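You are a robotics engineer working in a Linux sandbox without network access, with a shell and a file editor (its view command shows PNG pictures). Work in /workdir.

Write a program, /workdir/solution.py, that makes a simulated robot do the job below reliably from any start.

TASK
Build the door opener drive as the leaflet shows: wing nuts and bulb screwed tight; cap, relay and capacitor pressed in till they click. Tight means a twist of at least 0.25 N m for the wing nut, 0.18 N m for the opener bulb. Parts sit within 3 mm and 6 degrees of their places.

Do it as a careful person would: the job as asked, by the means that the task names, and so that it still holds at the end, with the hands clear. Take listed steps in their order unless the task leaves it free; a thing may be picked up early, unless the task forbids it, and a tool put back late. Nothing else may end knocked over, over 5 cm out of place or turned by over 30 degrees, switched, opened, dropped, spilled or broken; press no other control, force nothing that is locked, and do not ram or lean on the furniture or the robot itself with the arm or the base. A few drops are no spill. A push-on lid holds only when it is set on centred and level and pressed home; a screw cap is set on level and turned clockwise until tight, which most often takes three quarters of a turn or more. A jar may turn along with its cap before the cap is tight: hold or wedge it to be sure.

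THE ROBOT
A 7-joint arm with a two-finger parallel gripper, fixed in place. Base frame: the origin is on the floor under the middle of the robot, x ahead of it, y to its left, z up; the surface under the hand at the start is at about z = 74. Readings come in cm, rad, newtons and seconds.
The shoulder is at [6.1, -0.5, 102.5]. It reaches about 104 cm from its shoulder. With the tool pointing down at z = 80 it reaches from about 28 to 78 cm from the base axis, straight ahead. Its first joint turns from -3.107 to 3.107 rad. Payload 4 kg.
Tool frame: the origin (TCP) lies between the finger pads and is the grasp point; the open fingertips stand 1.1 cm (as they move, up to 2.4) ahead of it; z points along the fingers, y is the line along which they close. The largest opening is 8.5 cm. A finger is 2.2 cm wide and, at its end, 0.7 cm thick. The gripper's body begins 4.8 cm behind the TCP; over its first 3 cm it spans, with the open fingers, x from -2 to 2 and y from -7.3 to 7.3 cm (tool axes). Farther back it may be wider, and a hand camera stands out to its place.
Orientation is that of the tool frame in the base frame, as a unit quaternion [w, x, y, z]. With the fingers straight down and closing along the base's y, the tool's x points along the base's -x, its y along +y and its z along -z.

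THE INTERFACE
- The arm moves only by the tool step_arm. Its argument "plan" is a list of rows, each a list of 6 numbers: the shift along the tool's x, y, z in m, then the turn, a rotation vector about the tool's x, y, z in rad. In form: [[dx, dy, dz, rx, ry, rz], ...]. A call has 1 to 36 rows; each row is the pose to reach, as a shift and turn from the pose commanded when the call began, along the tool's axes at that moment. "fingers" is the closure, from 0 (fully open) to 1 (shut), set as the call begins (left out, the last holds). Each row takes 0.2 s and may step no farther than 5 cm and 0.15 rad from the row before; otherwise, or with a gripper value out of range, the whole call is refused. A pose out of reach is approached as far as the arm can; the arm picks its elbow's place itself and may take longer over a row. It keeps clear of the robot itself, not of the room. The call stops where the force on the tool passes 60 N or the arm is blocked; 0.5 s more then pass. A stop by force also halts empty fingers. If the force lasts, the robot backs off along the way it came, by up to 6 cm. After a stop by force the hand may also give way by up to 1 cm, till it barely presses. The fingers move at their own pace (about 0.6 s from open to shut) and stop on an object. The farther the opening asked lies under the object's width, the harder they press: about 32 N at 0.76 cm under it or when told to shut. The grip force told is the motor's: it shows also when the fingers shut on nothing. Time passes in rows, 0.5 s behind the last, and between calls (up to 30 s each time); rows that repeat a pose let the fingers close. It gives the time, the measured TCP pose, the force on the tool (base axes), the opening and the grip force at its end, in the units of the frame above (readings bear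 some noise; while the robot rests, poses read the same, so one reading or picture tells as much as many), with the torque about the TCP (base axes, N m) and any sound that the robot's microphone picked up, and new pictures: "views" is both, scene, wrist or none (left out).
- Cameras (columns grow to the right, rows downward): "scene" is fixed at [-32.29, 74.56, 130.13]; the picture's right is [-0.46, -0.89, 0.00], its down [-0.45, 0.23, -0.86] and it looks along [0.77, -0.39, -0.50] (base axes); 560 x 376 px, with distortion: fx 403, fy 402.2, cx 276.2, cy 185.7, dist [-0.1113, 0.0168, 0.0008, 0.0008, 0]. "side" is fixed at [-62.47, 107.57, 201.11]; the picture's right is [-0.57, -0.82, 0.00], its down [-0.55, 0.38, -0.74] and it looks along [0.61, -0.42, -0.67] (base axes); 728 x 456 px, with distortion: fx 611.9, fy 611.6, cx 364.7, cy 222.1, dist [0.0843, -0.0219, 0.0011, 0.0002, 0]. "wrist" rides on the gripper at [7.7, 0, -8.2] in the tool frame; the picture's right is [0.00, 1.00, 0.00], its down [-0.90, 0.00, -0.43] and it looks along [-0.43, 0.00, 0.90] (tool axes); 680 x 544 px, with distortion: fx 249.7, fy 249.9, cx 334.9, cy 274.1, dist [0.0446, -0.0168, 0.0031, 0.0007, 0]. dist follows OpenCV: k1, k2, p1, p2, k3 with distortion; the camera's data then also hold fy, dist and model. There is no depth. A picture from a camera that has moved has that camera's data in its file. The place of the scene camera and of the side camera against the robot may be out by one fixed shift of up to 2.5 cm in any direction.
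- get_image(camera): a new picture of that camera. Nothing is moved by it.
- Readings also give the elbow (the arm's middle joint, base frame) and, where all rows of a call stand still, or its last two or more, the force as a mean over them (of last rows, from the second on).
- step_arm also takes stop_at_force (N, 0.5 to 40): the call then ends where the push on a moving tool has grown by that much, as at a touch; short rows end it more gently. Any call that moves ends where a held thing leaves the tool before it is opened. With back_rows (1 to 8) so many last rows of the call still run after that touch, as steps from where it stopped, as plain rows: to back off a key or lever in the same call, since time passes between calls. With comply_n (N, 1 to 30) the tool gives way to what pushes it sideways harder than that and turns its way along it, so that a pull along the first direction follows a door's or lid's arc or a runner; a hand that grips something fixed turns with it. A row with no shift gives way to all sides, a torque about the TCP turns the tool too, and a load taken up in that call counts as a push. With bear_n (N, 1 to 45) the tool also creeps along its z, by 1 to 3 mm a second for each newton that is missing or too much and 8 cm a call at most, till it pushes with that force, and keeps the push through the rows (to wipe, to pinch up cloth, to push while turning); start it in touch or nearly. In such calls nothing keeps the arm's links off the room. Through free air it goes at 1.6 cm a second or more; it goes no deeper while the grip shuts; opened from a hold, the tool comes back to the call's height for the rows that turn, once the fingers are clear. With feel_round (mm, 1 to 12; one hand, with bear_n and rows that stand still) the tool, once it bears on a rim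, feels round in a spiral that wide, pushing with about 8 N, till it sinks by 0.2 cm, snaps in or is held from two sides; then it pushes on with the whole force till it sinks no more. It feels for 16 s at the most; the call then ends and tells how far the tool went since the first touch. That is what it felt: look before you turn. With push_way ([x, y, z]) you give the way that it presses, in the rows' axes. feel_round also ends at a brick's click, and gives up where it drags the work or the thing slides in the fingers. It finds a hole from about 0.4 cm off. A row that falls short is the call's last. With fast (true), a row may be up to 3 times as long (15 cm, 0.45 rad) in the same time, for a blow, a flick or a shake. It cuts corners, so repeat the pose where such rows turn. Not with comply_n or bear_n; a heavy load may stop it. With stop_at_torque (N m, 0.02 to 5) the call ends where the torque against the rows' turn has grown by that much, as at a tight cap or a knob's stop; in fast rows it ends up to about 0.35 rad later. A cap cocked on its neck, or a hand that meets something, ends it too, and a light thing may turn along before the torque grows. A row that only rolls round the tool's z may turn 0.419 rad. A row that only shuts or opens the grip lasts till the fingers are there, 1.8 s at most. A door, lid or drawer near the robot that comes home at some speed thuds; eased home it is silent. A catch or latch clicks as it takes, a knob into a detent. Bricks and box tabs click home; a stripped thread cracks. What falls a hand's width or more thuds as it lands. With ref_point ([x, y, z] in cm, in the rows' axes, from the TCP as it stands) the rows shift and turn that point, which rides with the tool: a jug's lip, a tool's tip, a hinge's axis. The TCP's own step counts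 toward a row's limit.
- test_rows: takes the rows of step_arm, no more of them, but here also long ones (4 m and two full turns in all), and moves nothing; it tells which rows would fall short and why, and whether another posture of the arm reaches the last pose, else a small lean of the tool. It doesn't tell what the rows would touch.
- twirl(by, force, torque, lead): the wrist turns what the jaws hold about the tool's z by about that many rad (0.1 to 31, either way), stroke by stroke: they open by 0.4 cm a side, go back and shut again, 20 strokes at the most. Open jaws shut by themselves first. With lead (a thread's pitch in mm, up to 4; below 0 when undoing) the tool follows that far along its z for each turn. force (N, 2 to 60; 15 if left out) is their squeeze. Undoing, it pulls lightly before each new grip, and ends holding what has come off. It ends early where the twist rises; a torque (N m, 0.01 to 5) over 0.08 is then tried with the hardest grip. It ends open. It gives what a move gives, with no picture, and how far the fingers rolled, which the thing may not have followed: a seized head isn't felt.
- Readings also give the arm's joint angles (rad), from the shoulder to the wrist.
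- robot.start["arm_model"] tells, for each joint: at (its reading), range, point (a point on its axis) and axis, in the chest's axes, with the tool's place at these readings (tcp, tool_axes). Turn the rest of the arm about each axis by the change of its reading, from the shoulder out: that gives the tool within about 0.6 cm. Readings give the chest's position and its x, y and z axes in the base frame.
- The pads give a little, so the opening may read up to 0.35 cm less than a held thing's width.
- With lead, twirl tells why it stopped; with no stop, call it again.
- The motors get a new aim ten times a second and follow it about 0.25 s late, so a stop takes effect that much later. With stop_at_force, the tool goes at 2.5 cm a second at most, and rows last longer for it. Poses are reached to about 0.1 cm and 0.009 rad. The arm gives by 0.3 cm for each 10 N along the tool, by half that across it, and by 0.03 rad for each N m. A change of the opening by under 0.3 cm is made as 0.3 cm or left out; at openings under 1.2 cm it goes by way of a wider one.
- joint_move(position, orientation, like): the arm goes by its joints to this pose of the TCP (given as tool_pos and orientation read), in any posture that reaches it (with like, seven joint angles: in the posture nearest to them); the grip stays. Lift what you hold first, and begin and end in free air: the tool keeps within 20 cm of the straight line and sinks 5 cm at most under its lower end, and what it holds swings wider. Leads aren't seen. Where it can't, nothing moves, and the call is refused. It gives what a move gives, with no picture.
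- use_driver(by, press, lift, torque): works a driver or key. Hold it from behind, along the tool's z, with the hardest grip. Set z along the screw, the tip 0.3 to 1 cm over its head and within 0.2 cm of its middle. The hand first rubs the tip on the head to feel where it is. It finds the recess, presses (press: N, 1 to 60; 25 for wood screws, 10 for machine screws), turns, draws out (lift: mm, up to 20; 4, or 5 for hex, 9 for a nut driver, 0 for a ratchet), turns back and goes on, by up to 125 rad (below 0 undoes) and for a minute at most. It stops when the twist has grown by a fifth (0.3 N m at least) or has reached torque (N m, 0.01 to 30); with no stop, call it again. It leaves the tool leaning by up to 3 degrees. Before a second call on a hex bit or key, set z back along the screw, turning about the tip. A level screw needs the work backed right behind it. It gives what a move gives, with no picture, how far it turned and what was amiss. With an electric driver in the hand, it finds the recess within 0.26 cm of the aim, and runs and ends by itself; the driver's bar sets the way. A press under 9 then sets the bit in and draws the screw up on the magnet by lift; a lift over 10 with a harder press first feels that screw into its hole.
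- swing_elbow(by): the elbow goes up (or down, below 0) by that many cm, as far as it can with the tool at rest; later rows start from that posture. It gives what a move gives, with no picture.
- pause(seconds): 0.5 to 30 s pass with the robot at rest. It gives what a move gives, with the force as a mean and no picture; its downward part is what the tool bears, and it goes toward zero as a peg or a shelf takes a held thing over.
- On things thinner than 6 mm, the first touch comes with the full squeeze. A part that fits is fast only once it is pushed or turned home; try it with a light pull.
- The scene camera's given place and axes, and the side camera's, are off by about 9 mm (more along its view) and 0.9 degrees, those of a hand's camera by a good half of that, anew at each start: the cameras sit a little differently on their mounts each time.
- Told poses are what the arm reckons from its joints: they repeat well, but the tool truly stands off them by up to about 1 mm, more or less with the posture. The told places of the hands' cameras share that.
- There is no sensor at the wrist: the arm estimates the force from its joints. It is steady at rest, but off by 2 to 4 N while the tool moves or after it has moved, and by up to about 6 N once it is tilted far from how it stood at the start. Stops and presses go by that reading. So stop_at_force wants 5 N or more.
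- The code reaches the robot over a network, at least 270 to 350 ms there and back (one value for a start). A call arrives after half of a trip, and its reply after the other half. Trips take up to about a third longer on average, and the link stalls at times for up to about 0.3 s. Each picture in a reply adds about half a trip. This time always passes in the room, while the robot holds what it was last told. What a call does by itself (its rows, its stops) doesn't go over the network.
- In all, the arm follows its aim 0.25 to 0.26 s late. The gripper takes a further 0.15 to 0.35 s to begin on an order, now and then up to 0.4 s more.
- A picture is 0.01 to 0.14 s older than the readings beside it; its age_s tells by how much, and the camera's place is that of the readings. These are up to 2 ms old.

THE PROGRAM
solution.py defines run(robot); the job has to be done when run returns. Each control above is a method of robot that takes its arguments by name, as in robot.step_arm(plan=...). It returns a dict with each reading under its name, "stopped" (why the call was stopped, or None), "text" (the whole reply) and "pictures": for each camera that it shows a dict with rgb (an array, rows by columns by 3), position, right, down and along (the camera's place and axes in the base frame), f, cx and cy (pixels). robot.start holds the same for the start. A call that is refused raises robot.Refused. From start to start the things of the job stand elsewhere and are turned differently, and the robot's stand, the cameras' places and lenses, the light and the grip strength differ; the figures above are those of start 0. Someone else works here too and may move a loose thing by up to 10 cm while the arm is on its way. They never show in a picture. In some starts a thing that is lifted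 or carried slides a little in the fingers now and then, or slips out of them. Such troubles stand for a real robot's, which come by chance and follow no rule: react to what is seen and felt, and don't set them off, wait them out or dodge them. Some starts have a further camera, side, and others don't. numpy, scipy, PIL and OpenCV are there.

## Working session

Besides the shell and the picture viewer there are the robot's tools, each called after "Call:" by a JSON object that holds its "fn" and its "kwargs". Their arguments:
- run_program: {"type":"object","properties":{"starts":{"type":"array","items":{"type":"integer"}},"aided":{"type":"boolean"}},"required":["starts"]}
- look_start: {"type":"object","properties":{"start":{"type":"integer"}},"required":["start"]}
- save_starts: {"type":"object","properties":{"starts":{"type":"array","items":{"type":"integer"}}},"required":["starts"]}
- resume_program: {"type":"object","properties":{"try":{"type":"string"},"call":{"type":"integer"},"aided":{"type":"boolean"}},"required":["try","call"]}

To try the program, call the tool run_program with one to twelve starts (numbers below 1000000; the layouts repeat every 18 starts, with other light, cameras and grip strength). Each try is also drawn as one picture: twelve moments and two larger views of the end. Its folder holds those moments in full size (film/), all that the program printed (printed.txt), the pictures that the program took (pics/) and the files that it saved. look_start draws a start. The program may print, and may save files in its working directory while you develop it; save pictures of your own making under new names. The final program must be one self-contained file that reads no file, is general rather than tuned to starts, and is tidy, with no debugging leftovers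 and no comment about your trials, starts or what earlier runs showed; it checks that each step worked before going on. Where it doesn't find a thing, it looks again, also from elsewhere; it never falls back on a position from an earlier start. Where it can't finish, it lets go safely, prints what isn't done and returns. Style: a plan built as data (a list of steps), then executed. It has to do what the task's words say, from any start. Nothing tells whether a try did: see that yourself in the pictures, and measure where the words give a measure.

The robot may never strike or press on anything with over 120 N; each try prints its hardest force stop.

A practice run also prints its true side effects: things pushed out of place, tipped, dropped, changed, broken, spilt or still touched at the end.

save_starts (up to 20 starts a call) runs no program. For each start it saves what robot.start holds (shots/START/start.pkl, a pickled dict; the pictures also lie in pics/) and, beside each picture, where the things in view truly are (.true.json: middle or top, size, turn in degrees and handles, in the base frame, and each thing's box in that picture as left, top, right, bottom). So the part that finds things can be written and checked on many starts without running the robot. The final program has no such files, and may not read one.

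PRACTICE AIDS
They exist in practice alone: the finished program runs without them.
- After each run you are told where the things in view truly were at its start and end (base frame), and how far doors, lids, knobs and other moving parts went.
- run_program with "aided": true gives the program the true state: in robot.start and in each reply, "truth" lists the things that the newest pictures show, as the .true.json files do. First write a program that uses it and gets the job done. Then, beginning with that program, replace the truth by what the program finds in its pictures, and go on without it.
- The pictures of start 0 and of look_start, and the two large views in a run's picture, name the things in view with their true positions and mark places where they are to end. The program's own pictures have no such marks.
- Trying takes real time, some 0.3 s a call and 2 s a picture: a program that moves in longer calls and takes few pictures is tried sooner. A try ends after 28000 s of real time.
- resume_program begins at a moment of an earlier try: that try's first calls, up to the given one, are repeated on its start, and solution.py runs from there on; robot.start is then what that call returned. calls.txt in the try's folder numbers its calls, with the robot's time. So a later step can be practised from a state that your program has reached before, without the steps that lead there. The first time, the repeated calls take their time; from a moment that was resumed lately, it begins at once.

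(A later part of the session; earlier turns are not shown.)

```bash
cd /workdir; cat src/h_grasp.py
```

```text
# --------------------------------------------------------------------------------- choosing a grasp

PAD = 1.1  # half a finger's width
HOVER = 6.5  # how far off the hand waits before it goes to a thing
LINE_OF_SIGHT = unit(np.array([-7.7, 0.0, 9.2]))  # from the wrist camera to the fingertips
LET_FALL = 0.15  # how far over the table a thing may be let go
SHUT = 0.07  # an opening that tells of empty fingers
SPARES = (0.7, 1.2, 2.0)  # by how much the open jaws may be wider than the thing


@dataclass
class Stance:
    """The hand at a thing: the poses of both, the posture and opening to come with, and what it all costs."""
    cost: float
    place: np.ndarray
    tool: np.ndarray
    joints: np.ndarray
    opening: float


@dataclass
class Transfer:
    """A thing's way from one site to another in a single grasp."""
    grip: Grip
    pick: Stance
    put: Stance | None  # none if it is only to be put down wherever there is room
    cost: float
    to_seat: bool


@cache
def grasps(kind, grip):
    """Tool poses in the thing's frame and their costs: for each way to close and lean, several depths and sides."""
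    folds = 1 if grip.turned[0] else KINDS[kind].folds or grip.sides
    depths = [*np.linspace(grip.depth, 0 if grip.depth < 0.6 else 0.15, 5), grip.depth + 0.3]
    fingers, body = np.split(hand_boxes(grip.width), [4])
    fingers[0::2, 1, 1], fingers[1::2, 0, 1] = 9, -9
    poses, costs = [], []
    for turn, pitch in itertools.product(circle(grip.sides)[:grip.sides // folds], circle(48)):
        axes = pose((0, 0, grip.height), grip.turned) @ about_z(turn) @ about_y(pi + pitch)
        cloud = moved(inv(axes), SHAPES[kind].cloud)
        end_on = 25 * max(abs(axes[2, :3] @ LINE_OF_SIGHT) - 0.85, 0) * SHAPES[kind].tall
        jutting = cloud[abs(cloud[:, 1]) > grip.width / 2 + 0.12]
        for depth, side in itertools.product(depths, grip.slide * np.array([0, -0.5, 0.5, -1, 1])):
            offset = np.array([side, 0, depth - fingertip(grip.width)])
            fits = (box_gaps(fingers + offset, jutting).min() > 0.17
                    and box_gaps(body[:5] + offset, cloud[::3]).min() > 0)
            poses.append(axes @ shift(*offset))
            costs.append(1.5 * abs(depth / grip.depth - 1) + 0.9 * abs(side) + end_on if fits else np.inf)
    return np.array(poses).reshape(-1, 4, 4), np.array(costs)


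def tilts(*leans):
    """Rotation vectors for no tilt, and for each of the leans toward eight sides."""
    return [0 * UP, *(lean * heading(side) for lean in leans for side in circle(8))]


def rough_grasps(thing):
    """Grasps from above that bring a thing's outermost points onto the pads, however it lies.

    Yields the cost, the grip and the tool's pose in the thing's frame. The jaws may turn the thing as they close.
    """
    ways = [inv(thing.place) @ pose(thing.middle, tilt) @ about_z(turn) @ about_y(pi)
            for tilt, turn in itertools.product(tilts(0.3, 0.6), circle(12) / 2)]
    ways += [pose(thing.shape.middle, turn) for turn in Rotation.create_group("O").as_rotvec()]
    scale = max(thing.shape.radius / 3, 1)
    for axes in (axes for axes in ways if thing.place[2] @ axes[:, 2] < -0.5):
        cloud = moved(inv(axes), thing.shape.cloud)
        tips = np.arange(cloud[:, 2].min() + 0.5, 1.1, 0.2 * scale)
        for side, tip in itertools.product(np.linspace(-scale, scale, 5), tips):
            beyond = np.maximum(abs(cloud[:, 0] - side) - PAD, cloud[:, 2] - tip)
            padded, nearby = cloud[beyond < -0.22], cloud[beyond < 0.35, 1]
            if len(padded) < 12 or np.ptp(nearby) > min(np.ptp(padded[:, 1]) + 0.22, FULL_OPENING - SPARES[0]):
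                continue
            one, other = (padded[way * padded[:, 1] > (way * padded[:, 1]).max() - 0.08].mean(axis=0)
                          for way in (-1, 1))
            width, contact = np.ptp(nearby), (one + other) / 2
            askew = norm((one - other) * (1, 0, 1.5)) / max(width, 1)
            if askew < 0.75:
                shallow = max(0.6 + contact[2] - tip, 0)
                cost = 4 * askew + 3 * shallow + abs(contact[0] - side) + 0.5 * norm(contact[::2])
                for flip in (0, pi):
                    yield (cost, Grip(width, 0, 0, play=width - SHUT),
                           axes @ shift(side, contact[1], tip - fingertip(width)) @ about_z(flip))


def hover_over(tool):
    """Where the hand waits and looks before it goes to a pose."""
    return within_reach(shift(*HOVER * unit(UP - tool[:3, 2])) @ tool, 71.5)


def opening_for(grip, spare):
    return min(max(grip.width, 1.2) + spare, FULL_OPENING)


class Site:
    """A pose at which a thing is to be picked up or put down, and the ways in which the hand can be there."""

    def __init__(self, kind, place, obstacles, most_lean=100, rise=None, screwed=False, near=None, shunned=(), spins=0):
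        spins = spins or (24 if screwed else KINDS[kind].folds or 24)
        self.places = np.array([place @ about_z(spin) for spin in circle(spins)])
        self.kind, self.obstacles, self.most_lean = kind, obstacles, radians(most_lean)
        self.rise = rise  # of the way in, where that has to be vertical
        self.screwed = screwed  # whether the wrist should have room to turn clockwise
        self.near = near  # a posture to stay near to
        self.shunned = shunned  # tool poses that have been tried in vain
        self.least_costs = cache(lambda grip: self.rough_costs(grip, grasps(kind, grip)[0]).min(axis=0))
        self.stance_of = cache(lambda grip, index: self.stance(grip, grasps(kind, grip)[0][index]))

    def rough_costs(self, grip, poses):
        """What each grasp costs at least, for each way of turning the thing; infinite where it is plainly no good."""
        tools = self.places[:, None] @ poses
        across, sideways, along, height = np.moveaxis(self.obstacles.onto_table[2] @ tools, -1, 0)
        lean = np.arccos(np.clip(-along, -1, 1))
        tips = height + along * fingertip(grip.width) - PAD * abs(across) - (grip.width / 2 + 1.1) * abs(sideways)
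        reach = norm(tools[..., :3, 3] - HAND_LENGTH * tools[..., :3, 2] - SHOULDER, axis=-1)
        tips -= self.obstacles.lift_at(tools[..., :3, 3])
        fine = (lean < self.most_lean + 0.01) & (tips > 0.17) & (abs(sideways) < 0.55) & (reach < 71.8) & (reach > 27)
        fine &= (lean < 1.2) | (height > 7) | (self.obstacles.onto_table[1] @ tools @ (0, 0, -6, 1) < 0)
        costs = 1.7 * lean * (1 + lean) + 4 * abs(sideways) + 0.3 * np.maximum(reach - 68, 0)
        failures = np.zeros(costs.shape)
        for tool in self.shunned:
            across, sideways, along = np.moveaxis((tools * tool)[..., :3, :3].sum(axis=-2), -1, 0)
            alike = (norm((tools - tool)[..., :3, 3], axis=-1) < 2) & (abs(sideways) > 0.95) & (along > 0.93)
            failures += alike * (1 + 0.3 * (across > 0))
        fine &= failures < 2
        fine[fine] = ~self.obstacles.block(tools[fine], opening_for(grip, SPARES[0]))
        return np.where(fine, costs + 3 * failures, np.inf)

    def offers(self, grips):
        """Whether the hand can be here with any of the grips."""
        totals = {grip: grasps(self.kind, grip)[1] + self.least_costs(grip) for grip in grips}
        return any(self.stance_of(grip, index) for grip, costs in totals.items()
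                   for index in np.argsort(costs)[:np.isfinite(costs).sum()])

    def stance(self, grip, grasp):
        """The best way for the hand to be here with a grasp, or None."""
        rough, best = self.rough_costs(grip, grasp[None])[:, 0], None
        for spin in np.argsort(rough)[:np.isfinite(rough).sum()]:
            tool = self.places[spin] @ grasp
            joints = postures(tool)
            costs = rough[spin] + strain(joints) + 0.5 * self.screwed * np.maximum(0.6 - joints[:, 6], 0)
            if self.near is not None:
                costs += 0.25 * abs(joints - self.near).sum(axis=1)
            for spare in SPARES if costs.min(initial=np.inf) < (best.cost if best else np.inf) else ():
                cost, opening = costs.min() + 0.5 * (SPARES[-1] - spare), opening_for(grip, spare)
                if not self.approachable(tool, joints[costs.argmin()], opening):
                    break
                if not best or cost < best.cost:
                    best = Stance(cost, self.places[spin], tool, joints[costs.argmin()], opening)
        return best

    def approachable(self, tool, joints, opening):
        above = hover_over(tool) if self.rise is None else shift(z=self.rise) @ tool
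        if norm(wrist_of(above)) > 72 or not self.obstacles.clear([tool, *between(tool, above, 4)], opening):
            return False
        posture = nearest_posture(above, joints)
        return posture is not None and abs(posture - joints).max() < 1.2


def transfer(grips, source, target, budget=np.inf):
    """The best way to carry a thing from one site to another in a single grasp, or None."""
    best = None
    for grip in grips:
        costs, puts = grasps(source.kind, grip)[1], target.least_costs(grip)
        bounds = costs + source.least_costs(grip) + puts
        for index in np.argsort(bounds):
            if bounds[index] >= budget:
                break
            pick = source.stance_of(grip, index)
            put = pick and costs[index] + pick.cost + puts[index] < budget and target.stance_of(grip, index)
            if put and costs[index] + pick.cost + put.cost < budget:
                best = Transfer(grip, pick, put, costs[index] + pick.cost + put.cost, target.rise is not None)
                budget = best.cost - 0.1
    return best


def rough_transfer(thing, source):
    """The best way to lift a thing out of where it lies askew or hemmed in, or None."""
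    best = None
    for cost, grip, grasp in sorted(rough_grasps(thing), key=first):
        if best and cost + 1 > best.cost:
            break
        pick = source.stance(grip, grasp)
        if pick and (not best or cost + pick.cost < best.cost):
            best = Transfer(grip, pick, None, cost + pick.cost, False)
    return best


def fingertip_stances(thing, obstacles):
    """Ways to stand the shut fingertips on a thing, having come along the tool's z; the handiest first."""
    top, stances = moved(thing.place, thing.shape.vertices)[:, 2].max(), []
    tips = np.array([(x, y, fingertip(0)) for x in (-PAD, PAD) for y in (-0.75, 0.75)])
    for tilt, turn in itertools.product(tilts(0.35, 0.65, 0.9), circle(8)):
        axes = pose(turn=tilt) @ about_z(turn) @ about_y(pi)
        ends = moved(axes, tips)
        tool = shift(*(*thing.middle[:2], top) - ends[ends[:, 2] < ends[:, 2].min() + 0.1].mean(axis=0)) @ axes
        joints = postures(tool @ shift(z=-HOVER))
        if len(joints) and len(postures(tool)) and obstacles.clear([tool @ shift(z=-back) for back in range(7)], 0):
            costs = 3 * norm(tilt) + strain(joints)
            stances.append(Stance(costs.min(), thing.place, tool, joints[costs.argmin()], 0))
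    return sorted(stances, key=lambda stance: stance.cost)


def drag_for(thing, obstacles):
    """How to draw a hemmed-in thing into the open with the shut fingertips: a stance and a shift, or None."""
    cloud, around = moved(thing.place, thing.shape.cloud), obstacles.points[obstacles.points[:, 2] > thing.bottom + 0.3]
    solid, ground_plan, shares = cKDTree(around), cKDTree(around[:, :2]), np.linspace(0.2, 1, 5)
    ways, stances = [], fingertip_stances(thing, obstacles)
    for way in (length * heading(side) for length in (2, 3.5, 5) for side in circle(16)):
        rubs = [(solid.query(cloud + share * way)[0] < 0.3).mean() for share in (0, *shares)]
        if max(rubs) < rubs[0] + 0.03 and moved(obstacles.onto_table, cloud + way)[:, 1].min() > 1:
            ways.append((np.minimum(ground_plan.query((cloud + way)[:, :2])[0], 3.5).mean() - 0.03 * norm(way), way))
    for (_, way), stance in itertools.product(sorted(ways, key=first, reverse=True), stances):
        tools = [shift(*share * way - 0.1 * UP) @ stance.tool for share in shares]
        if obstacles.clear([*tools, *(tools[-1] @ shift(z=-back) for back in (2, 4, 6))], 0):
            return stance, way
    return None


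def free_spots(table, obstacles, radius, near):
    """Places on the table with room round them, the handiest first."""
    grid = level_grid(table.place, (-60, 60), (radius + 4, 45), 2.5).reshape(-1, 3)
    inner = obstacles.points[moved(obstacles.onto_table, obstacles.points)[:, 1] > 0.1]
    room = cKDTree(inner[:, :2]).query(grid[:, :2])[0] - radius
    out = norm((grid - SHOULDER)[:, :2], axis=1)
    awkward = 0.5 * abs(out - 52) + 0.1 * norm(grid - near, axis=1) - np.minimum(room, 7)
    spots = []
    for spot in grid[room > 2][np.argsort(awkward[room > 2])]:
        if all(norm(spot - other) > 7 for other in spots):
            spots.append(spot)
    return spots[:8]


def resting_places(thing, table, obstacles):
    """Groups of free poses in which a thing may be let go on the table, the most nearly upright first."""
    traits = KINDS[thing.kind]
    rests = {*traits.rests[:traits.steady], *tipped(*traits.rights)}
    spots = free_spots(table, obstacles, thing.shape.radius, thing.middle)
    for up, spot in itertools.product(sorted(rests, key=lambda up: -up[2]), spots):
        yield [shift(*spot) @ about_z(yaw) @ resting(thing.kind, up) for yaw in traits.facings(up)[::2]]


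def settled(thing):
    """A thing as it comes to rest when it is let go just over the table."""
    if tilt_of(thing.place) > radians(max((34, *KINDS[thing.kind].rights))) + 0.1:
        return thing.carried(shift(z=TABLE_HEIGHT - thing.bottom))
    upright = shift(*thing.middle[:2], TABLE_HEIGHT) @ resting(thing.kind, UP)
    return replace(thing, place=spun_like(upright, thing.place))


def awkwardness(thing):
    """Grows as a thing lies more tilted, farther out, and with its top turned away from the robot."""
    outward = (thing.middle - SHOULDER)[:2]
    return tilt_of(thing.place) + 0.2 * unit(outward) @ thing.place[:2, 2] + 0.04 * max(norm(outward) - 65, 0)


def waystations(thing, table, obstacles):
    """Groups of poses in which a thing might be put down to be taken anew, the best group first."""
    if thing.kind == "board":
        # Lying flat, it can be taken the way that it is fitted only from beyond the table's edge.
        flat = resting(thing.kind, max(KINDS[thing.kind].rests[:2], key=lambda up: thing.place[2, :3] @ up))
        outward = about_z(-pi / 2 - np.arctan2(flat[1, 2], flat[0, 2])) @ flat
        for turns in ((0,), (-20, 20), (-40, 40)):
            yield [table.place @ shift(x, 5.3 + abs(turn) / 40) @ about_z(radians(turn)) @ outward
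                   for x in range(-60, 61, 5) for turn in turns]
    yield from (group for group in resting_places(thing, table, obstacles) if group[0][2, 2] > thing.place[2, 2] - 0.2)


def plan_transfer(thing, source, seat, table, fussy):
    """The next carry on a thing's way to its seat, or None. A fussy plan avoids an awkward direct one."""
    traits, obstacles = KINDS[thing.kind], source.obstacles
    if not source.offers(traits.grips + traits.other_grips):
        return None
    direct = transfer(traits.grips, source, seat)
    if direct and (direct.cost < 7 or not fussy):
        return direct
    halfway = None
    for group in waystations(thing, table, obstacles):
        best, budget = None, direct.cost + 3 if direct else np.inf
        for there in sorted((Thing(thing.kind, place) for place in group), key=awkwardness):
            if box_gaps(thing.shape.box, moved(inv(there.place), obstacles.points))[0] < 0.8:
                continue
            station = Site(thing.kind, shift(z=LET_FALL) @ there.place, obstacles, 62)
            onward = transfer(traits.grips, Site(thing.kind, settled(there).place, obstacles), seat, budget)
            nearer = awkwardness(there) < awkwardness(thing) - 0.1
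            if onward or (nearer and not halfway and not direct):
                carry = transfer(traits.grips + traits.other_grips, source, station,
                                 budget - onward.cost if onward else np.inf)
                if carry and onward:
                    best, budget = carry, carry.cost + onward.cost - 0.1
                halfway = halfway or carry
        if best:
            return best
    return direct or halfway
```

```bash
cd /workdir; cat src/l_builder.py src/k_plan.py; cat dev/chain.py
```

```text
# ---------------------------------------------------------------------------------------- building

TOUCH = 8  # N; a rise in force that tells of contact
SNAG = 12  # N; a rise in force that tells that a part does not come out of the chassis
TIGHT_TWIST = 0.62  # N m; well over what is asked, since the joints' friction is felt too
PRYING_TWIST = 0.3  # enough where the part is seen to pry the shut jaws apart, which takes more than that
ATTEMPTS = 9


class Builder:
    """Carries out the steps of the plan."""

    def __init__(self, robot):
        self.arm = Arm(robot)
        self.bench = Bench(self.arm)
        self.grip = None  # by which the load is held
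        self.last_seen = None  # where the part in work was last known to be
        self.shunned = []  # grasps that have failed in this step
        self.jams = 0  # how often the part in work has got stuck; every other time it is taken anew
        self.turns = 0.0  # that the part in work has been screwed in by

    # Getting a part into the fingers.

    def seat(self, step, obstacles):
        return Site(step.kind, self.bench.seat(step), obstacles,
                    step.lean + 40 * obstacles.leeway, step.entry - step.set_down + 2.5, step.screwed)

    def plan(self, part, step, fussy, near=None):
        """The next carry for a part. Margins are cut where there is no other way."""
        bench = self.bench
        for leeway in (0.0, 0.15):
            source = Site(part.kind, part.place, bench.obstacles(part, leeway), near=near, shunned=self.shunned)
            seat = self.seat(step, bench.obstacles(part, leeway if fussy else 0.15))
            carry = plan_transfer(part, source, seat, bench.table, fussy) or rough_transfer(part, Site(
                part.kind, part.place, bench.obstacles(leeway=leeway), near=near, shunned=self.shunned, spins=1))
            if carry:
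                return carry
        self.draw_out(part)
        raise Setback(f"there was no way to grasp the {part.kind} where it lay")

    def draw_out(self, part):
        """Drags a part that cannot be grasped into the open, if there is a way; it has to be found anew."""
        arm, bench = self.arm, self.bench
        stance, way = drag_for(part, bench.obstacles(part, 0.1)) or (None, None)
        note("drag", part, stance and stance.tool, way)
        if stance:
            arm.jaws(0)
            bench.travel(stance.tool @ shift(z=-HOVER), stance.joints)
            if (arm.line(shift(z=0.3) @ stance.tool, 0.5, stop_at_force=TOUCH)
                    or arm.line(shift(z=-1.2) @ stance.tool, 0.2, stop_at_force=TOUCH)):
                arm.line(shift(*way) @ arm.tool, 0.3, bear_n=10, comply_n=20, push_way=(-arm.tool[2, :3]).tolist())
            arm.line(shift(z=max(stance.tool[2, 3] - arm.tool[2, 3], 0.4)) @ arm.tool, 0.5)
            arm.line(arm.tool @ shift(z=-HOVER), 1.2)
        bench.loose.remove(part)
        bench.doubt(part)

    def close_on(self, stance, grip):
        """Goes to a thing from the waiting pose and grips it."""
        arm = self.arm
        arm.line(stance.tool, 0.5, stop_at_force=TOUCH + 2)
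        if distance(arm.tool, stance.tool) > 0.35:
            raise Setback("the fingers met something on their way")
        arm.jaws(0)
        note("width", arm.opening, grip.width, distance(arm.tool, stance.tool))
        if not grip.width - grip.play < arm.opening < grip.width + 0.35:
            raise Setback(f"the fingers closed to {arm.opening:.2f} cm instead of {grip.width:.2f} cm")
        self.grip = grip

    def hover(self, stance):
        self.arm.jaws(stance.opening)
        self.shunned.append(stance.tool)
        self.bench.travel(hover_over(stance.tool), stance.joints)
        self.shunned.pop()

    def take(self, part, step, fussy):
        """Picks a part up; returns the carry that the grasp was chosen for."""
        arm, bench = self.arm, self.bench
        self.last_seen = part.middle
        if tilt_of(part.place) > 0.7 and not part.inspected:
            part = bench.inspect(part)
        carry = self.plan(part, step, fussy)
        for _ in range(3):
            self.hover(carry.pick)
            part = bench.sight(part, bench.look())
            carry = self.plan(part, step, fussy, arm.joints)
            if abs(carry.pick.joints - arm.joints).max() < 0.7 and distance(hover_over(carry.pick.tool), arm.tool) < 3:
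                break
        note("carry", carry)
        self.hover(carry.pick)
        bench.loose.remove(part)
        try:
            self.close_on(carry.pick, carry.grip)
        except Setback:
            self.shunned.append(carry.pick.tool)
            bench.doubt(part)
            raise
        bench.load = Thing(part.kind, inv(arm.tool) @ carry.pick.place)
        guard = {"stop_at_force": SNAG} if bench.ground_under(part.middle)[2] > TABLE_HEIGHT else {}
        if arm.line(within_reach(shift(z=6) @ arm.tool, 72), 1.2, **guard):
            self.shunned.append(carry.pick.tool)
            self.let_go(carry.pick.opening, hover_over(arm.tool))
            raise Setback(f"the {part.kind} is caught on something")
        self.check_hold()
        return carry

    def check_hold(self):
        if self.arm.opening < max(self.grip.width - self.grip.play - 0.25, SHUT):
            raise Setback(f"the {self.bench.load.kind} has slipped out of the fingers")

    def let_go(self, opening, way_out):
        """Opens the fingers and draws the hand away; returns the thing as it was left."""
        thing, self.bench.load = self.bench.held()[0], None
        self.last_seen = thing.middle
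        self.arm.jaws(opening)
        self.arm.line(way_out, 1.2)
        return thing

    def put_down(self, stance):
        """Sets the load down on the table; returns it."""
        self.bench.travel(within_reach(shift(z=4) @ stance.tool, 72), stance.joints)
        self.check_hold()
        self.arm.line(stance.tool, 0.25, stop_at_force=TOUCH)
        thing = self.let_go(stance.opening, hover_over(self.arm.tool))
        self.bench.loose.append(settled(Thing(thing.kind, stance.place)))
        return self.bench.loose[-1]

    def set_aside(self):
        """Puts the load down wherever there is room for it."""
        bench, obstacles = self.bench, self.bench.obstacles()
        thing = bench.held()[0]
        places = list(itertools.chain(*resting_places(thing, bench.table, obstacles)))
        spots = free_spots(bench.table, obstacles, thing.shape.radius + 2, thing.middle)
        as_held = [thing.turned(yaw).carried(shift(*spot - (*thing.middle[:2], thing.bottom))).place
                   for spot in spots for yaw in circle(8)]
        for (fall, lean), place in [*itertools.product(((LET_FALL, 50), (0.6, 62), (1.5, 75)), places),
                                    *itertools.product([(0.6, 75)], as_held)]:
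            stance = Site(thing.kind, shift(z=fall) @ place, obstacles, lean).stance(self.grip, inv(bench.load.place))
            if stance:
                return self.put_down(stance)
        raise Setback(f"there is no place to put the {bench.load.kind} down")

    def account_for(self, step):
        """Looks for a part of the step's kind if one has been lost; a second one will do while it cannot be found."""
        bench = self.bench
        if bench.lacks(step):
            with suppress(*[Setback] if bench.spare(step) else []):
                bench.find_again(step, self.last_seen)

    def fetch(self, step):
        """Gets the step's part into the fingers the way that it is fitted, if need be by way of the table."""
        bench = self.bench
        part = min(bench.spare(step), key=lambda thing: (not thing.inspected, norm(thing.middle - SHOULDER)))
        for carries in range(5):
            carry = self.take(part, step, fussy=not carries)
            if carry.to_seat:
                return
            part = bench.inspect(self.put_down(carry.put) if carry.put else self.set_aside())
        raise Setback(f"the {step.kind} cannot be brought into the right grasp")

    # Setting it in.

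    def aim(self, step):
        """Brings the load over its seat and measures both; returns the hand's stance at the seat."""
        bench = self.bench
        for _ in range(3):
            stances = (self.seat(step, bench.obstacles(leeway=leeway)).stance(self.grip, inv(bench.load.place))
                       for leeway in (0.05, 0.25, 0.5))
            stance = next(filter(None, stances), None)
            if not stance:
                self.set_aside()
                raise Setback(f"the {step.kind} cannot be set in as it was held")
            above = shift(z=step.entry - step.set_down + 1.8) @ stance.tool
            bench.travel(above, stance.joints)
            self.check_hold()
            view = bench.look()
            if not bench.sight_load(view):
                self.set_aside()
                raise Setback(f"the {step.kind} is not where it should be in the fingers")
            bench.sight_chassis(view)
            place = spun_like(bench.seat(step), stance.place, step.folds)
            stance = replace(stance, place=place, tool=place @ inv(bench.load.place))
            if norm((stance.tool - above)[:2, 3]) < 0.5 and norm(turn_of(inv(above) @ stance.tool)) < 0.3:
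                return stance
        raise Setback(f"the {step.kind} keeps shifting in the fingers")

    def lower(self, tool, height, force=TOUCH):
        """Goes down under a pose till it meets something or is just past a height; returns how far short it is."""
        self.arm.line(shift(z=height - 0.3 - tool[2, 3]) @ tool, 0.2, stop_at_force=force)
        note("lowered", self.arm.tool[2, 3] - height, self.arm.stopped, self.arm.reading["contact_force"], self.arm.clicked)
        return self.arm.tool[2, 3] - height

    def set_in(self, step):
        """Lowers the load into its seat, feeling for the way if it gets stuck; returns the opening to let go with."""
        arm = self.arm
        stance = self.aim(step)
        depth, height = step.entry - step.set_down, stance.tool[2, 3]
        above = shift(z=depth + 0.6) @ stance.tool
        arm.line(above, 0.7)
        arm.clicked, self.turns = False, 0.0
        short = self.lower(above, height)
        for twist in (0, 0.2, -0.2, 0.45) if step.kind in KEYED else (0, 0):
            if short > STUCK and twist:
                axis = stance.place @ about_z(twist) @ inv(stance.place)
                anew = shift(z=short - depth) @ axis @ above
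                arm.line(anew, 0.4)
                short = self.lower(anew, height)
            if short > STUCK:
                arm.rows([arm.tool] * 4, bear_n=10, feel_round=4, push_way=(-arm.tool[2, :3]).tolist())
                note("felt", arm.tool[2, 3] - height, (arm.tool - above)[:2, 3], arm.stopped)
                if norm((arm.tool - above)[:2, 3]) > 0.8:
                    break
                short = self.lower(arm.tool, height)
        if short > STUCK:
            arm.line(shift(z=above[2, 3] + 1.2 - arm.tool[2, 3]) @ arm.tool, 0.7)
            self.jams += 1
            if self.jams % 2 == 0:
                self.bench.inspect(self.set_aside())
            raise Setback(f"the {step.kind} does not go into its seat")
        return stance.opening

    def leave(self, step, opening):
        """Lets go of a part in its seat, rises, and checks it by sight."""
        part = self.let_go(opening, shift(z=HOVER) @ self.arm.tool)
        height = max(step.set_down - self.turns * step.fastening.pitch, step.home) if step.screwed else step.home
        self.bench.record(step, part, height)

    # Fastening it.

    def stand_over(self, step, grip, grasp):
        """Brings the upright hand over a part in its seat; returns the stance at it."""
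        bench = self.bench
        place = bench.chassis.place @ bench.fitted[step].place
        site = Site(step.kind, place, bench.obstacles(step, 0.1), 3, HOVER, grip.sides == 24, self.arm.joints)
        stance = site.stance(grip, grasp)
        if not stance:
            raise Setback(f"there is no room for the hand at the {step.name}")
        self.arm.jaws(stance.opening if grip.width else 0)
        bench.travel(shift(z=4) @ stance.tool, stance.joints)
        return stance

    def press(self, step):
        """Pushes a part in with the shut fingertips till it clicks."""
        top = SHAPES[step.kind].box[0, 1, 2]
        stance = self.stand_over(step, Grip(0, top, 0), shift(z=top + fingertip(0)) @ about_y(pi))
        self.arm.line(shift(z=1.5) @ stance.tool, 1)
        self.lower(stance.tool, stance.tool[2, 3] - 1.0, 32)
        self.arm.line(shift(z=HOVER) @ stance.tool, 1.2)
        self.arm.jaws(4)
        self.bench.sight_fitted(step)
        if not self.arm.clicked:
            if step.kind in LIKE_ENDED:
                self.bench.take_as_upside_down(step)
            raise Setback(f"the {step.name} has not clicked")

    def regrip(self, step):
        """Grips a part in its seat from straight above."""
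        grip = KINDS[step.kind].grips[0]
        stance = self.stand_over(step, grip, shift(z=grip.height - grip.depth + fingertip(grip.width)) @ about_y(pi))
        try:
            self.close_on(stance, grip)
        except Setback:
            self.bench.unfit(step)
            raise
        self.bench.load = Thing(step.kind, inv(self.arm.tool) @ stance.place)

    def twist(self):
        """The torque that the hand feels against turning clockwise."""
        return self.arm.reading["torque"][2]

    def screw(self, step):
        """Turns the part in the fingers clockwise, half a turn at a time, till it is tight."""
        arm, thread, idle, most = self.arm, step.fastening, [], self.turns + step.fastening.most_turns
        while self.turns < most:
            if arm.joints[6] < -1.5:
                arm.jaws(thread.opening)
                arm.roll(-pi)
                arm.jaws(0)
                self.check_hold()
            angle, width = min(pi, arm.joints[6] + 2.85), arm.opening
            idle.append(self.twist())
            stopped = arm.roll(angle, thread.pitch * angle / 2 / pi, stop_at_torque=0.45)
            self.turns += angle / 2 / pi
            note("stroke", angle, idle[-1], self.twist(), arm.stopped, arm.opening, arm.reading["contact_force"], arm.tool[2, 3], self.turns)
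            for _ in range(16 * bool(stopped)):
                arm.roll(0.03)
                note("snug", self.twist() - np.median(idle), arm.opening)
                twist, pried = self.twist() - np.median(idle), arm.opening - width > 0.12
                if twist > (PRYING_TWIST if pried else TIGHT_TWIST):
                    if self.turns < thread.least_turns:
                        raise Setback(f"the {step.name} jams before it is home")
                    return
        raise Setback(f"the {step.name} does not get tight")

    def fit(self, step):
        """Takes the step's part from where it is now to where it is to end up."""
        arm, bench = self.arm, self.bench
        if step not in bench.fitted and not bench.load:
            self.account_for(step)
        if step not in bench.fitted:
            if not bench.load:
                self.fetch(step)
            opening = self.set_in(step)
            if isinstance(step.fastening, Press) and not arm.clicked:
                self.lower(arm.tool, arm.tool[2, 3] - 0.8, step.fastening.held)
            if not step.screwed or tilt_of(arm.tool) < pi - 0.1:
                self.leave(step, opening)
        if step.screwed:
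            if not bench.load:
                self.regrip(step)
            try:
                self.screw(step)
            finally:
                self.leave(step, step.fastening.opening)
        elif step.fastening and not arm.clicked:
            self.press(step)

    def recover(self):
        """Frees the hand after a setback; a part that is still in the fingers stays there."""
        arm, bench = self.arm, self.bench
        if bench.load:
            self.last_seen = bench.held()[0].middle
            with suppress(Setback):
                arm.jaws(0)
                return self.check_hold()
        bench.load = None
        arm.jaws(max(arm.opening + 1.2, 3))
        if bench.obstacles().slack(arm.tool, arm.opening) < 2:
            arm.line(hover_over(arm.tool), 1.2)
        above = within_reach(shift(z=max(TABLE_HEIGHT + 14 - arm.tool[2, 3], 0)) @ arm.tool, 72)
        if bench.obstacles().clear(between(arm.tool, above, 6), arm.opening):
            arm.line(above, 1.2)

    def insist(self, name, action):
        """Calls an action with the number of the attempt till it works out, recovering after each setback."""
        for attempt in range(ATTEMPTS):
            try:
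                return action(attempt)
            except Setback as setback:
                print(f"{name}: {setback}")
                note("setback", attempt)
                with suppress(Setback):
                    self.recover()
        raise Setback(f"the {name} has failed {ATTEMPTS} times")

    def survey(self):
        self.insist("survey", lambda attempt: self.bench.survey(higher=1.5 * (attempt % 3)))

    def carry_out(self, step):
        self.shunned, self.last_seen = [], self.bench.seat(step)[:3, 3]
        self.arm.clicked, self.jams, self.turns = False, 0, 0.0
        # An uncoloured part that falls in among the fitted ones shows only against a recent baseline.
        if KINDS[step.kind].material in TONES and not self.bench.lacks(step):
            self.insist("look at the chassis", lambda _: self.bench.memorise())
        self.insist(step.name, lambda _: self.fit(step))

    def withdraw(self):
        """Puts down what the hand may still hold, and takes the hand up clear of everything."""
        arm = self.arm
        with suppress(Setback):
            if self.bench.load:
                self.set_aside()
        with suppress(Setback):
            if self.bench.load:
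                arm.line(shift(z=TABLE_HEIGHT - arm.tool[2, 3]) @ arm.tool, 0.4, stop_at_force=TOUCH)
                self.let_go(arm.opening + 1.2, hover_over(arm.tool))
            arm.line(within_reach(shift(z=max(TABLE_HEIGHT + 28 - arm.tool[2, 3], 0)) @ arm.tool), 2)


def run(robot):
    builder, steps_left = Builder(robot), list(PLAN)
    try:
        builder.survey()
        while steps_left:
            note("step", steps_left[0].name)
            builder.carry_out(steps_left[0])
            print(f"{steps_left.pop(0).name}: done")
    except Setback as setback:
        print(f"Stopped, since {setback}. Not done: {', '.join(step.name for step in steps_left)}.")
    builder.withdraw()


# ----------------------------------------------------------------------------------------- the plan

@dataclass(frozen=True)
class Press:
    """The part is pushed in till it clicks."""
    held: float  # the push, in N, while it is still in the fingers


@dataclass(frozen=True)
class Screw:
    """The part is turned clockwise till it is tight."""
    pitch: float
    opening: float  # of the jaws while they go back for the next stroke
    least_turns: float  # if it is tight sooner, it has jammed
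    most_turns: float


@dataclass(frozen=True)
class Step:
    """A part and its place in the chassis's frame. Heights are those of the part's lower end."""
    name: str
    kind: str
    spot: tuple
    entry: float  # where it first meets what takes it
    set_down: float  # where the hand has to bring it
    home: float  # where it ends up
    lean: float = 16  # how far, in degrees, the hand may lean as it sets the part in
    fastening: Press | Screw | None = None

    @property
    def screwed(self):
        return isinstance(self.fastening, Screw)

    @property
    def folds(self):
        """In how many ways of facing the part goes in; 0 for any."""
        return 0 if self.screwed else KINDS[self.kind].folds


NUT_THREAD, BULB_THREAD = Screw(0.125, 4.8, 2, 7.5), Screw(0.36, 6.2, 1.5, 6)

PLAN = [
    Step("lower bearing", "bearing", BOSS, 1.95, 0.75, 0.75),
    Step("shaft", "shaft", BOSS, 2.8, 0.4, 0.4, 80),
    Step("gear", "gear", BOSS, 12.3, 3.7, 2.85),
    Step("spacer", "spacer", BOSS, 12.3, 6.05, 6.05),
    Step("bridge", "bridge", BOSS, 12.3, 7.8, 7.8, 40),
    Step("left wing nut", "nut", STUDS[0], 9.3, 9.05, 8.55, 0, NUT_THREAD),
    Step("right wing nut", "nut", STUDS[1], 9.3, 9.05, 8.55, 0, NUT_THREAD),
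    Step("upper bearing", "bearing", BOSS, 12.3, 7.33, 7.33),
    Step("sprocket", "sprocket", BOSS, 12.3, 9.45, 9.45),
    Step("cap", "cap", BOSS, 12.3, 11.2, 11.2, 8, Press(18)),
    Step("board", "board", GUIDES, 4.1, 0.42, 0.42),
    Step("bulb", "bulb", LAMP_SOCKET, 3.3, 2.3, 1.2, 46, BULB_THREAD),
    Step("capacitor", "capacitor", CAPACITOR_CLIP, 2.4, 0.5, 0.4, 46, Press(8)),
    Step("relay", "relay", RELAY_SOCKET, 1.6, 1.0, 1.0, 8, Press(22)),
]
# offline: can the planner bring a tipped thing to its seat?   chain.py SEED N where(table|chassis) kind:tilt ...
exec(open('/workdir/dev/env.py').read())
rng=np.random.default_rng(int(sys.argv[1])); N=int(sys.argv[2]); where=sys.argv[3]
runs=sorted(glob.glob('/workdir/runs/03[12]_start*')); EV={r:pickle.load(open(r+'/events.pkl','rb')) for r in runs}
ln=lambda t:round(np.degrees(np.arccos(np.clip(-t.tool[2,2],-1,1))))
for arg in sys.argv[4:]:
    kind,rest=arg.split(':'); step=[s for s in PLAN if s.kind==kind][-1]; k=PLAN.index(step)
    up=KINDS[kind].rests[int(rest[1:])] if rest[0]=='r' else tipped(float(rest))[0]; res=[]; t0=time.time()
    for n in range(N):
        es=[]
        while not es: es=[e for e in EV[runs[rng.integers(len(runs))]] if e['tag']=='step' and len(e['fitted'])==k and any(t[0]==kind for t in e['loose'])]
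        e=es[0]; B=Bench.__new__(Bench); th=lambda t:t and Thing(*t)
        B.table=th(e['table']); B.chassis=th(e['chassis']); B.loose=[th(t) for t in e['loose']]; B.fitted={PLAN[k]:th(v) for k,v in e['fitted'].items()}
        old=[t for t in B.loose if t.kind==kind][0]; B.loose.remove(old); ob=Obstacles(B.table,[t for t in B.things() if t.kind!='floor'])
        while 1:
            p=old.middle*(1,1,0)+rng.normal(0,7,3)*(1,1,0) if where=='table' else moved(B.chassis.place,(*(np.array(step.spot)+rng.normal(0,5,2)),0))
            p=B.ground_under(p); part=Thing(kind,shift(*p)@about_z(rng.uniform(0,7))@resting(kind,up))
            if ob.tree.query(moved(part.place,part.shape.cloud))[0].min()>0.4 and box_gaps(part.shape.box*0.5+part.shape.middle*0.5,moved(inv(part.place),ob.points))[0]>0.3 and moved(ob.onto_table,p)[1]>3:
                c=moved(inv(B.chassis.place),p)
                if not(-16.3<c[0]<-8.8 and -0.9<c[1]<5.4): break
        b=Builder.__new__(Builder); b.bench=B; b.shunned=[]; b.draw_out=lambda p:0; s=f'r{norm((p-SHOULDER)[:2]):.0f}' if where=='table' else f'({c[0]:.0f},{c[1]:.0f})'
        for c in range(5):
            B.loose.append(part)
            try: t=b.plan(part,step,not c)
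            except Setback: s+=' NONE'; break
            finally: B.loose.remove(part)
            if not t.put:
                s+=f' R{t.grip.width:.1f}:{ln(t.pick)}c{t.cost:.1f}'
                B.arm=Arm.__new__(Arm); B.arm.tool=t.pick.tool; B.load=Thing(kind,inv(t.pick.tool)@t.pick.place); b.grip=t.grip; b.put_down=lambda st:st
                try: t.put=b.set_aside(); s+=f'>{ln(t.put)}/{np.degrees(tilt_of(t.put.place)):.0f}'
                except Setback: s+=' NOPUT'; break
                if where!='table': break
            else:
                s+=f' w{t.grip.width}:{ln(t.pick)}>{ln(t.put)}/{np.degrees(tilt_of(t.put.place)):.0f}'
                if t.to_seat or where!='table': break
            part=settled(Thing(kind,t.put.place))
        else: s+=' LOOP'
        res.append(s)
    print(arg,f'{(time.time()-t0)/N:.0f}s',' | '.join(res),flush=True)
```

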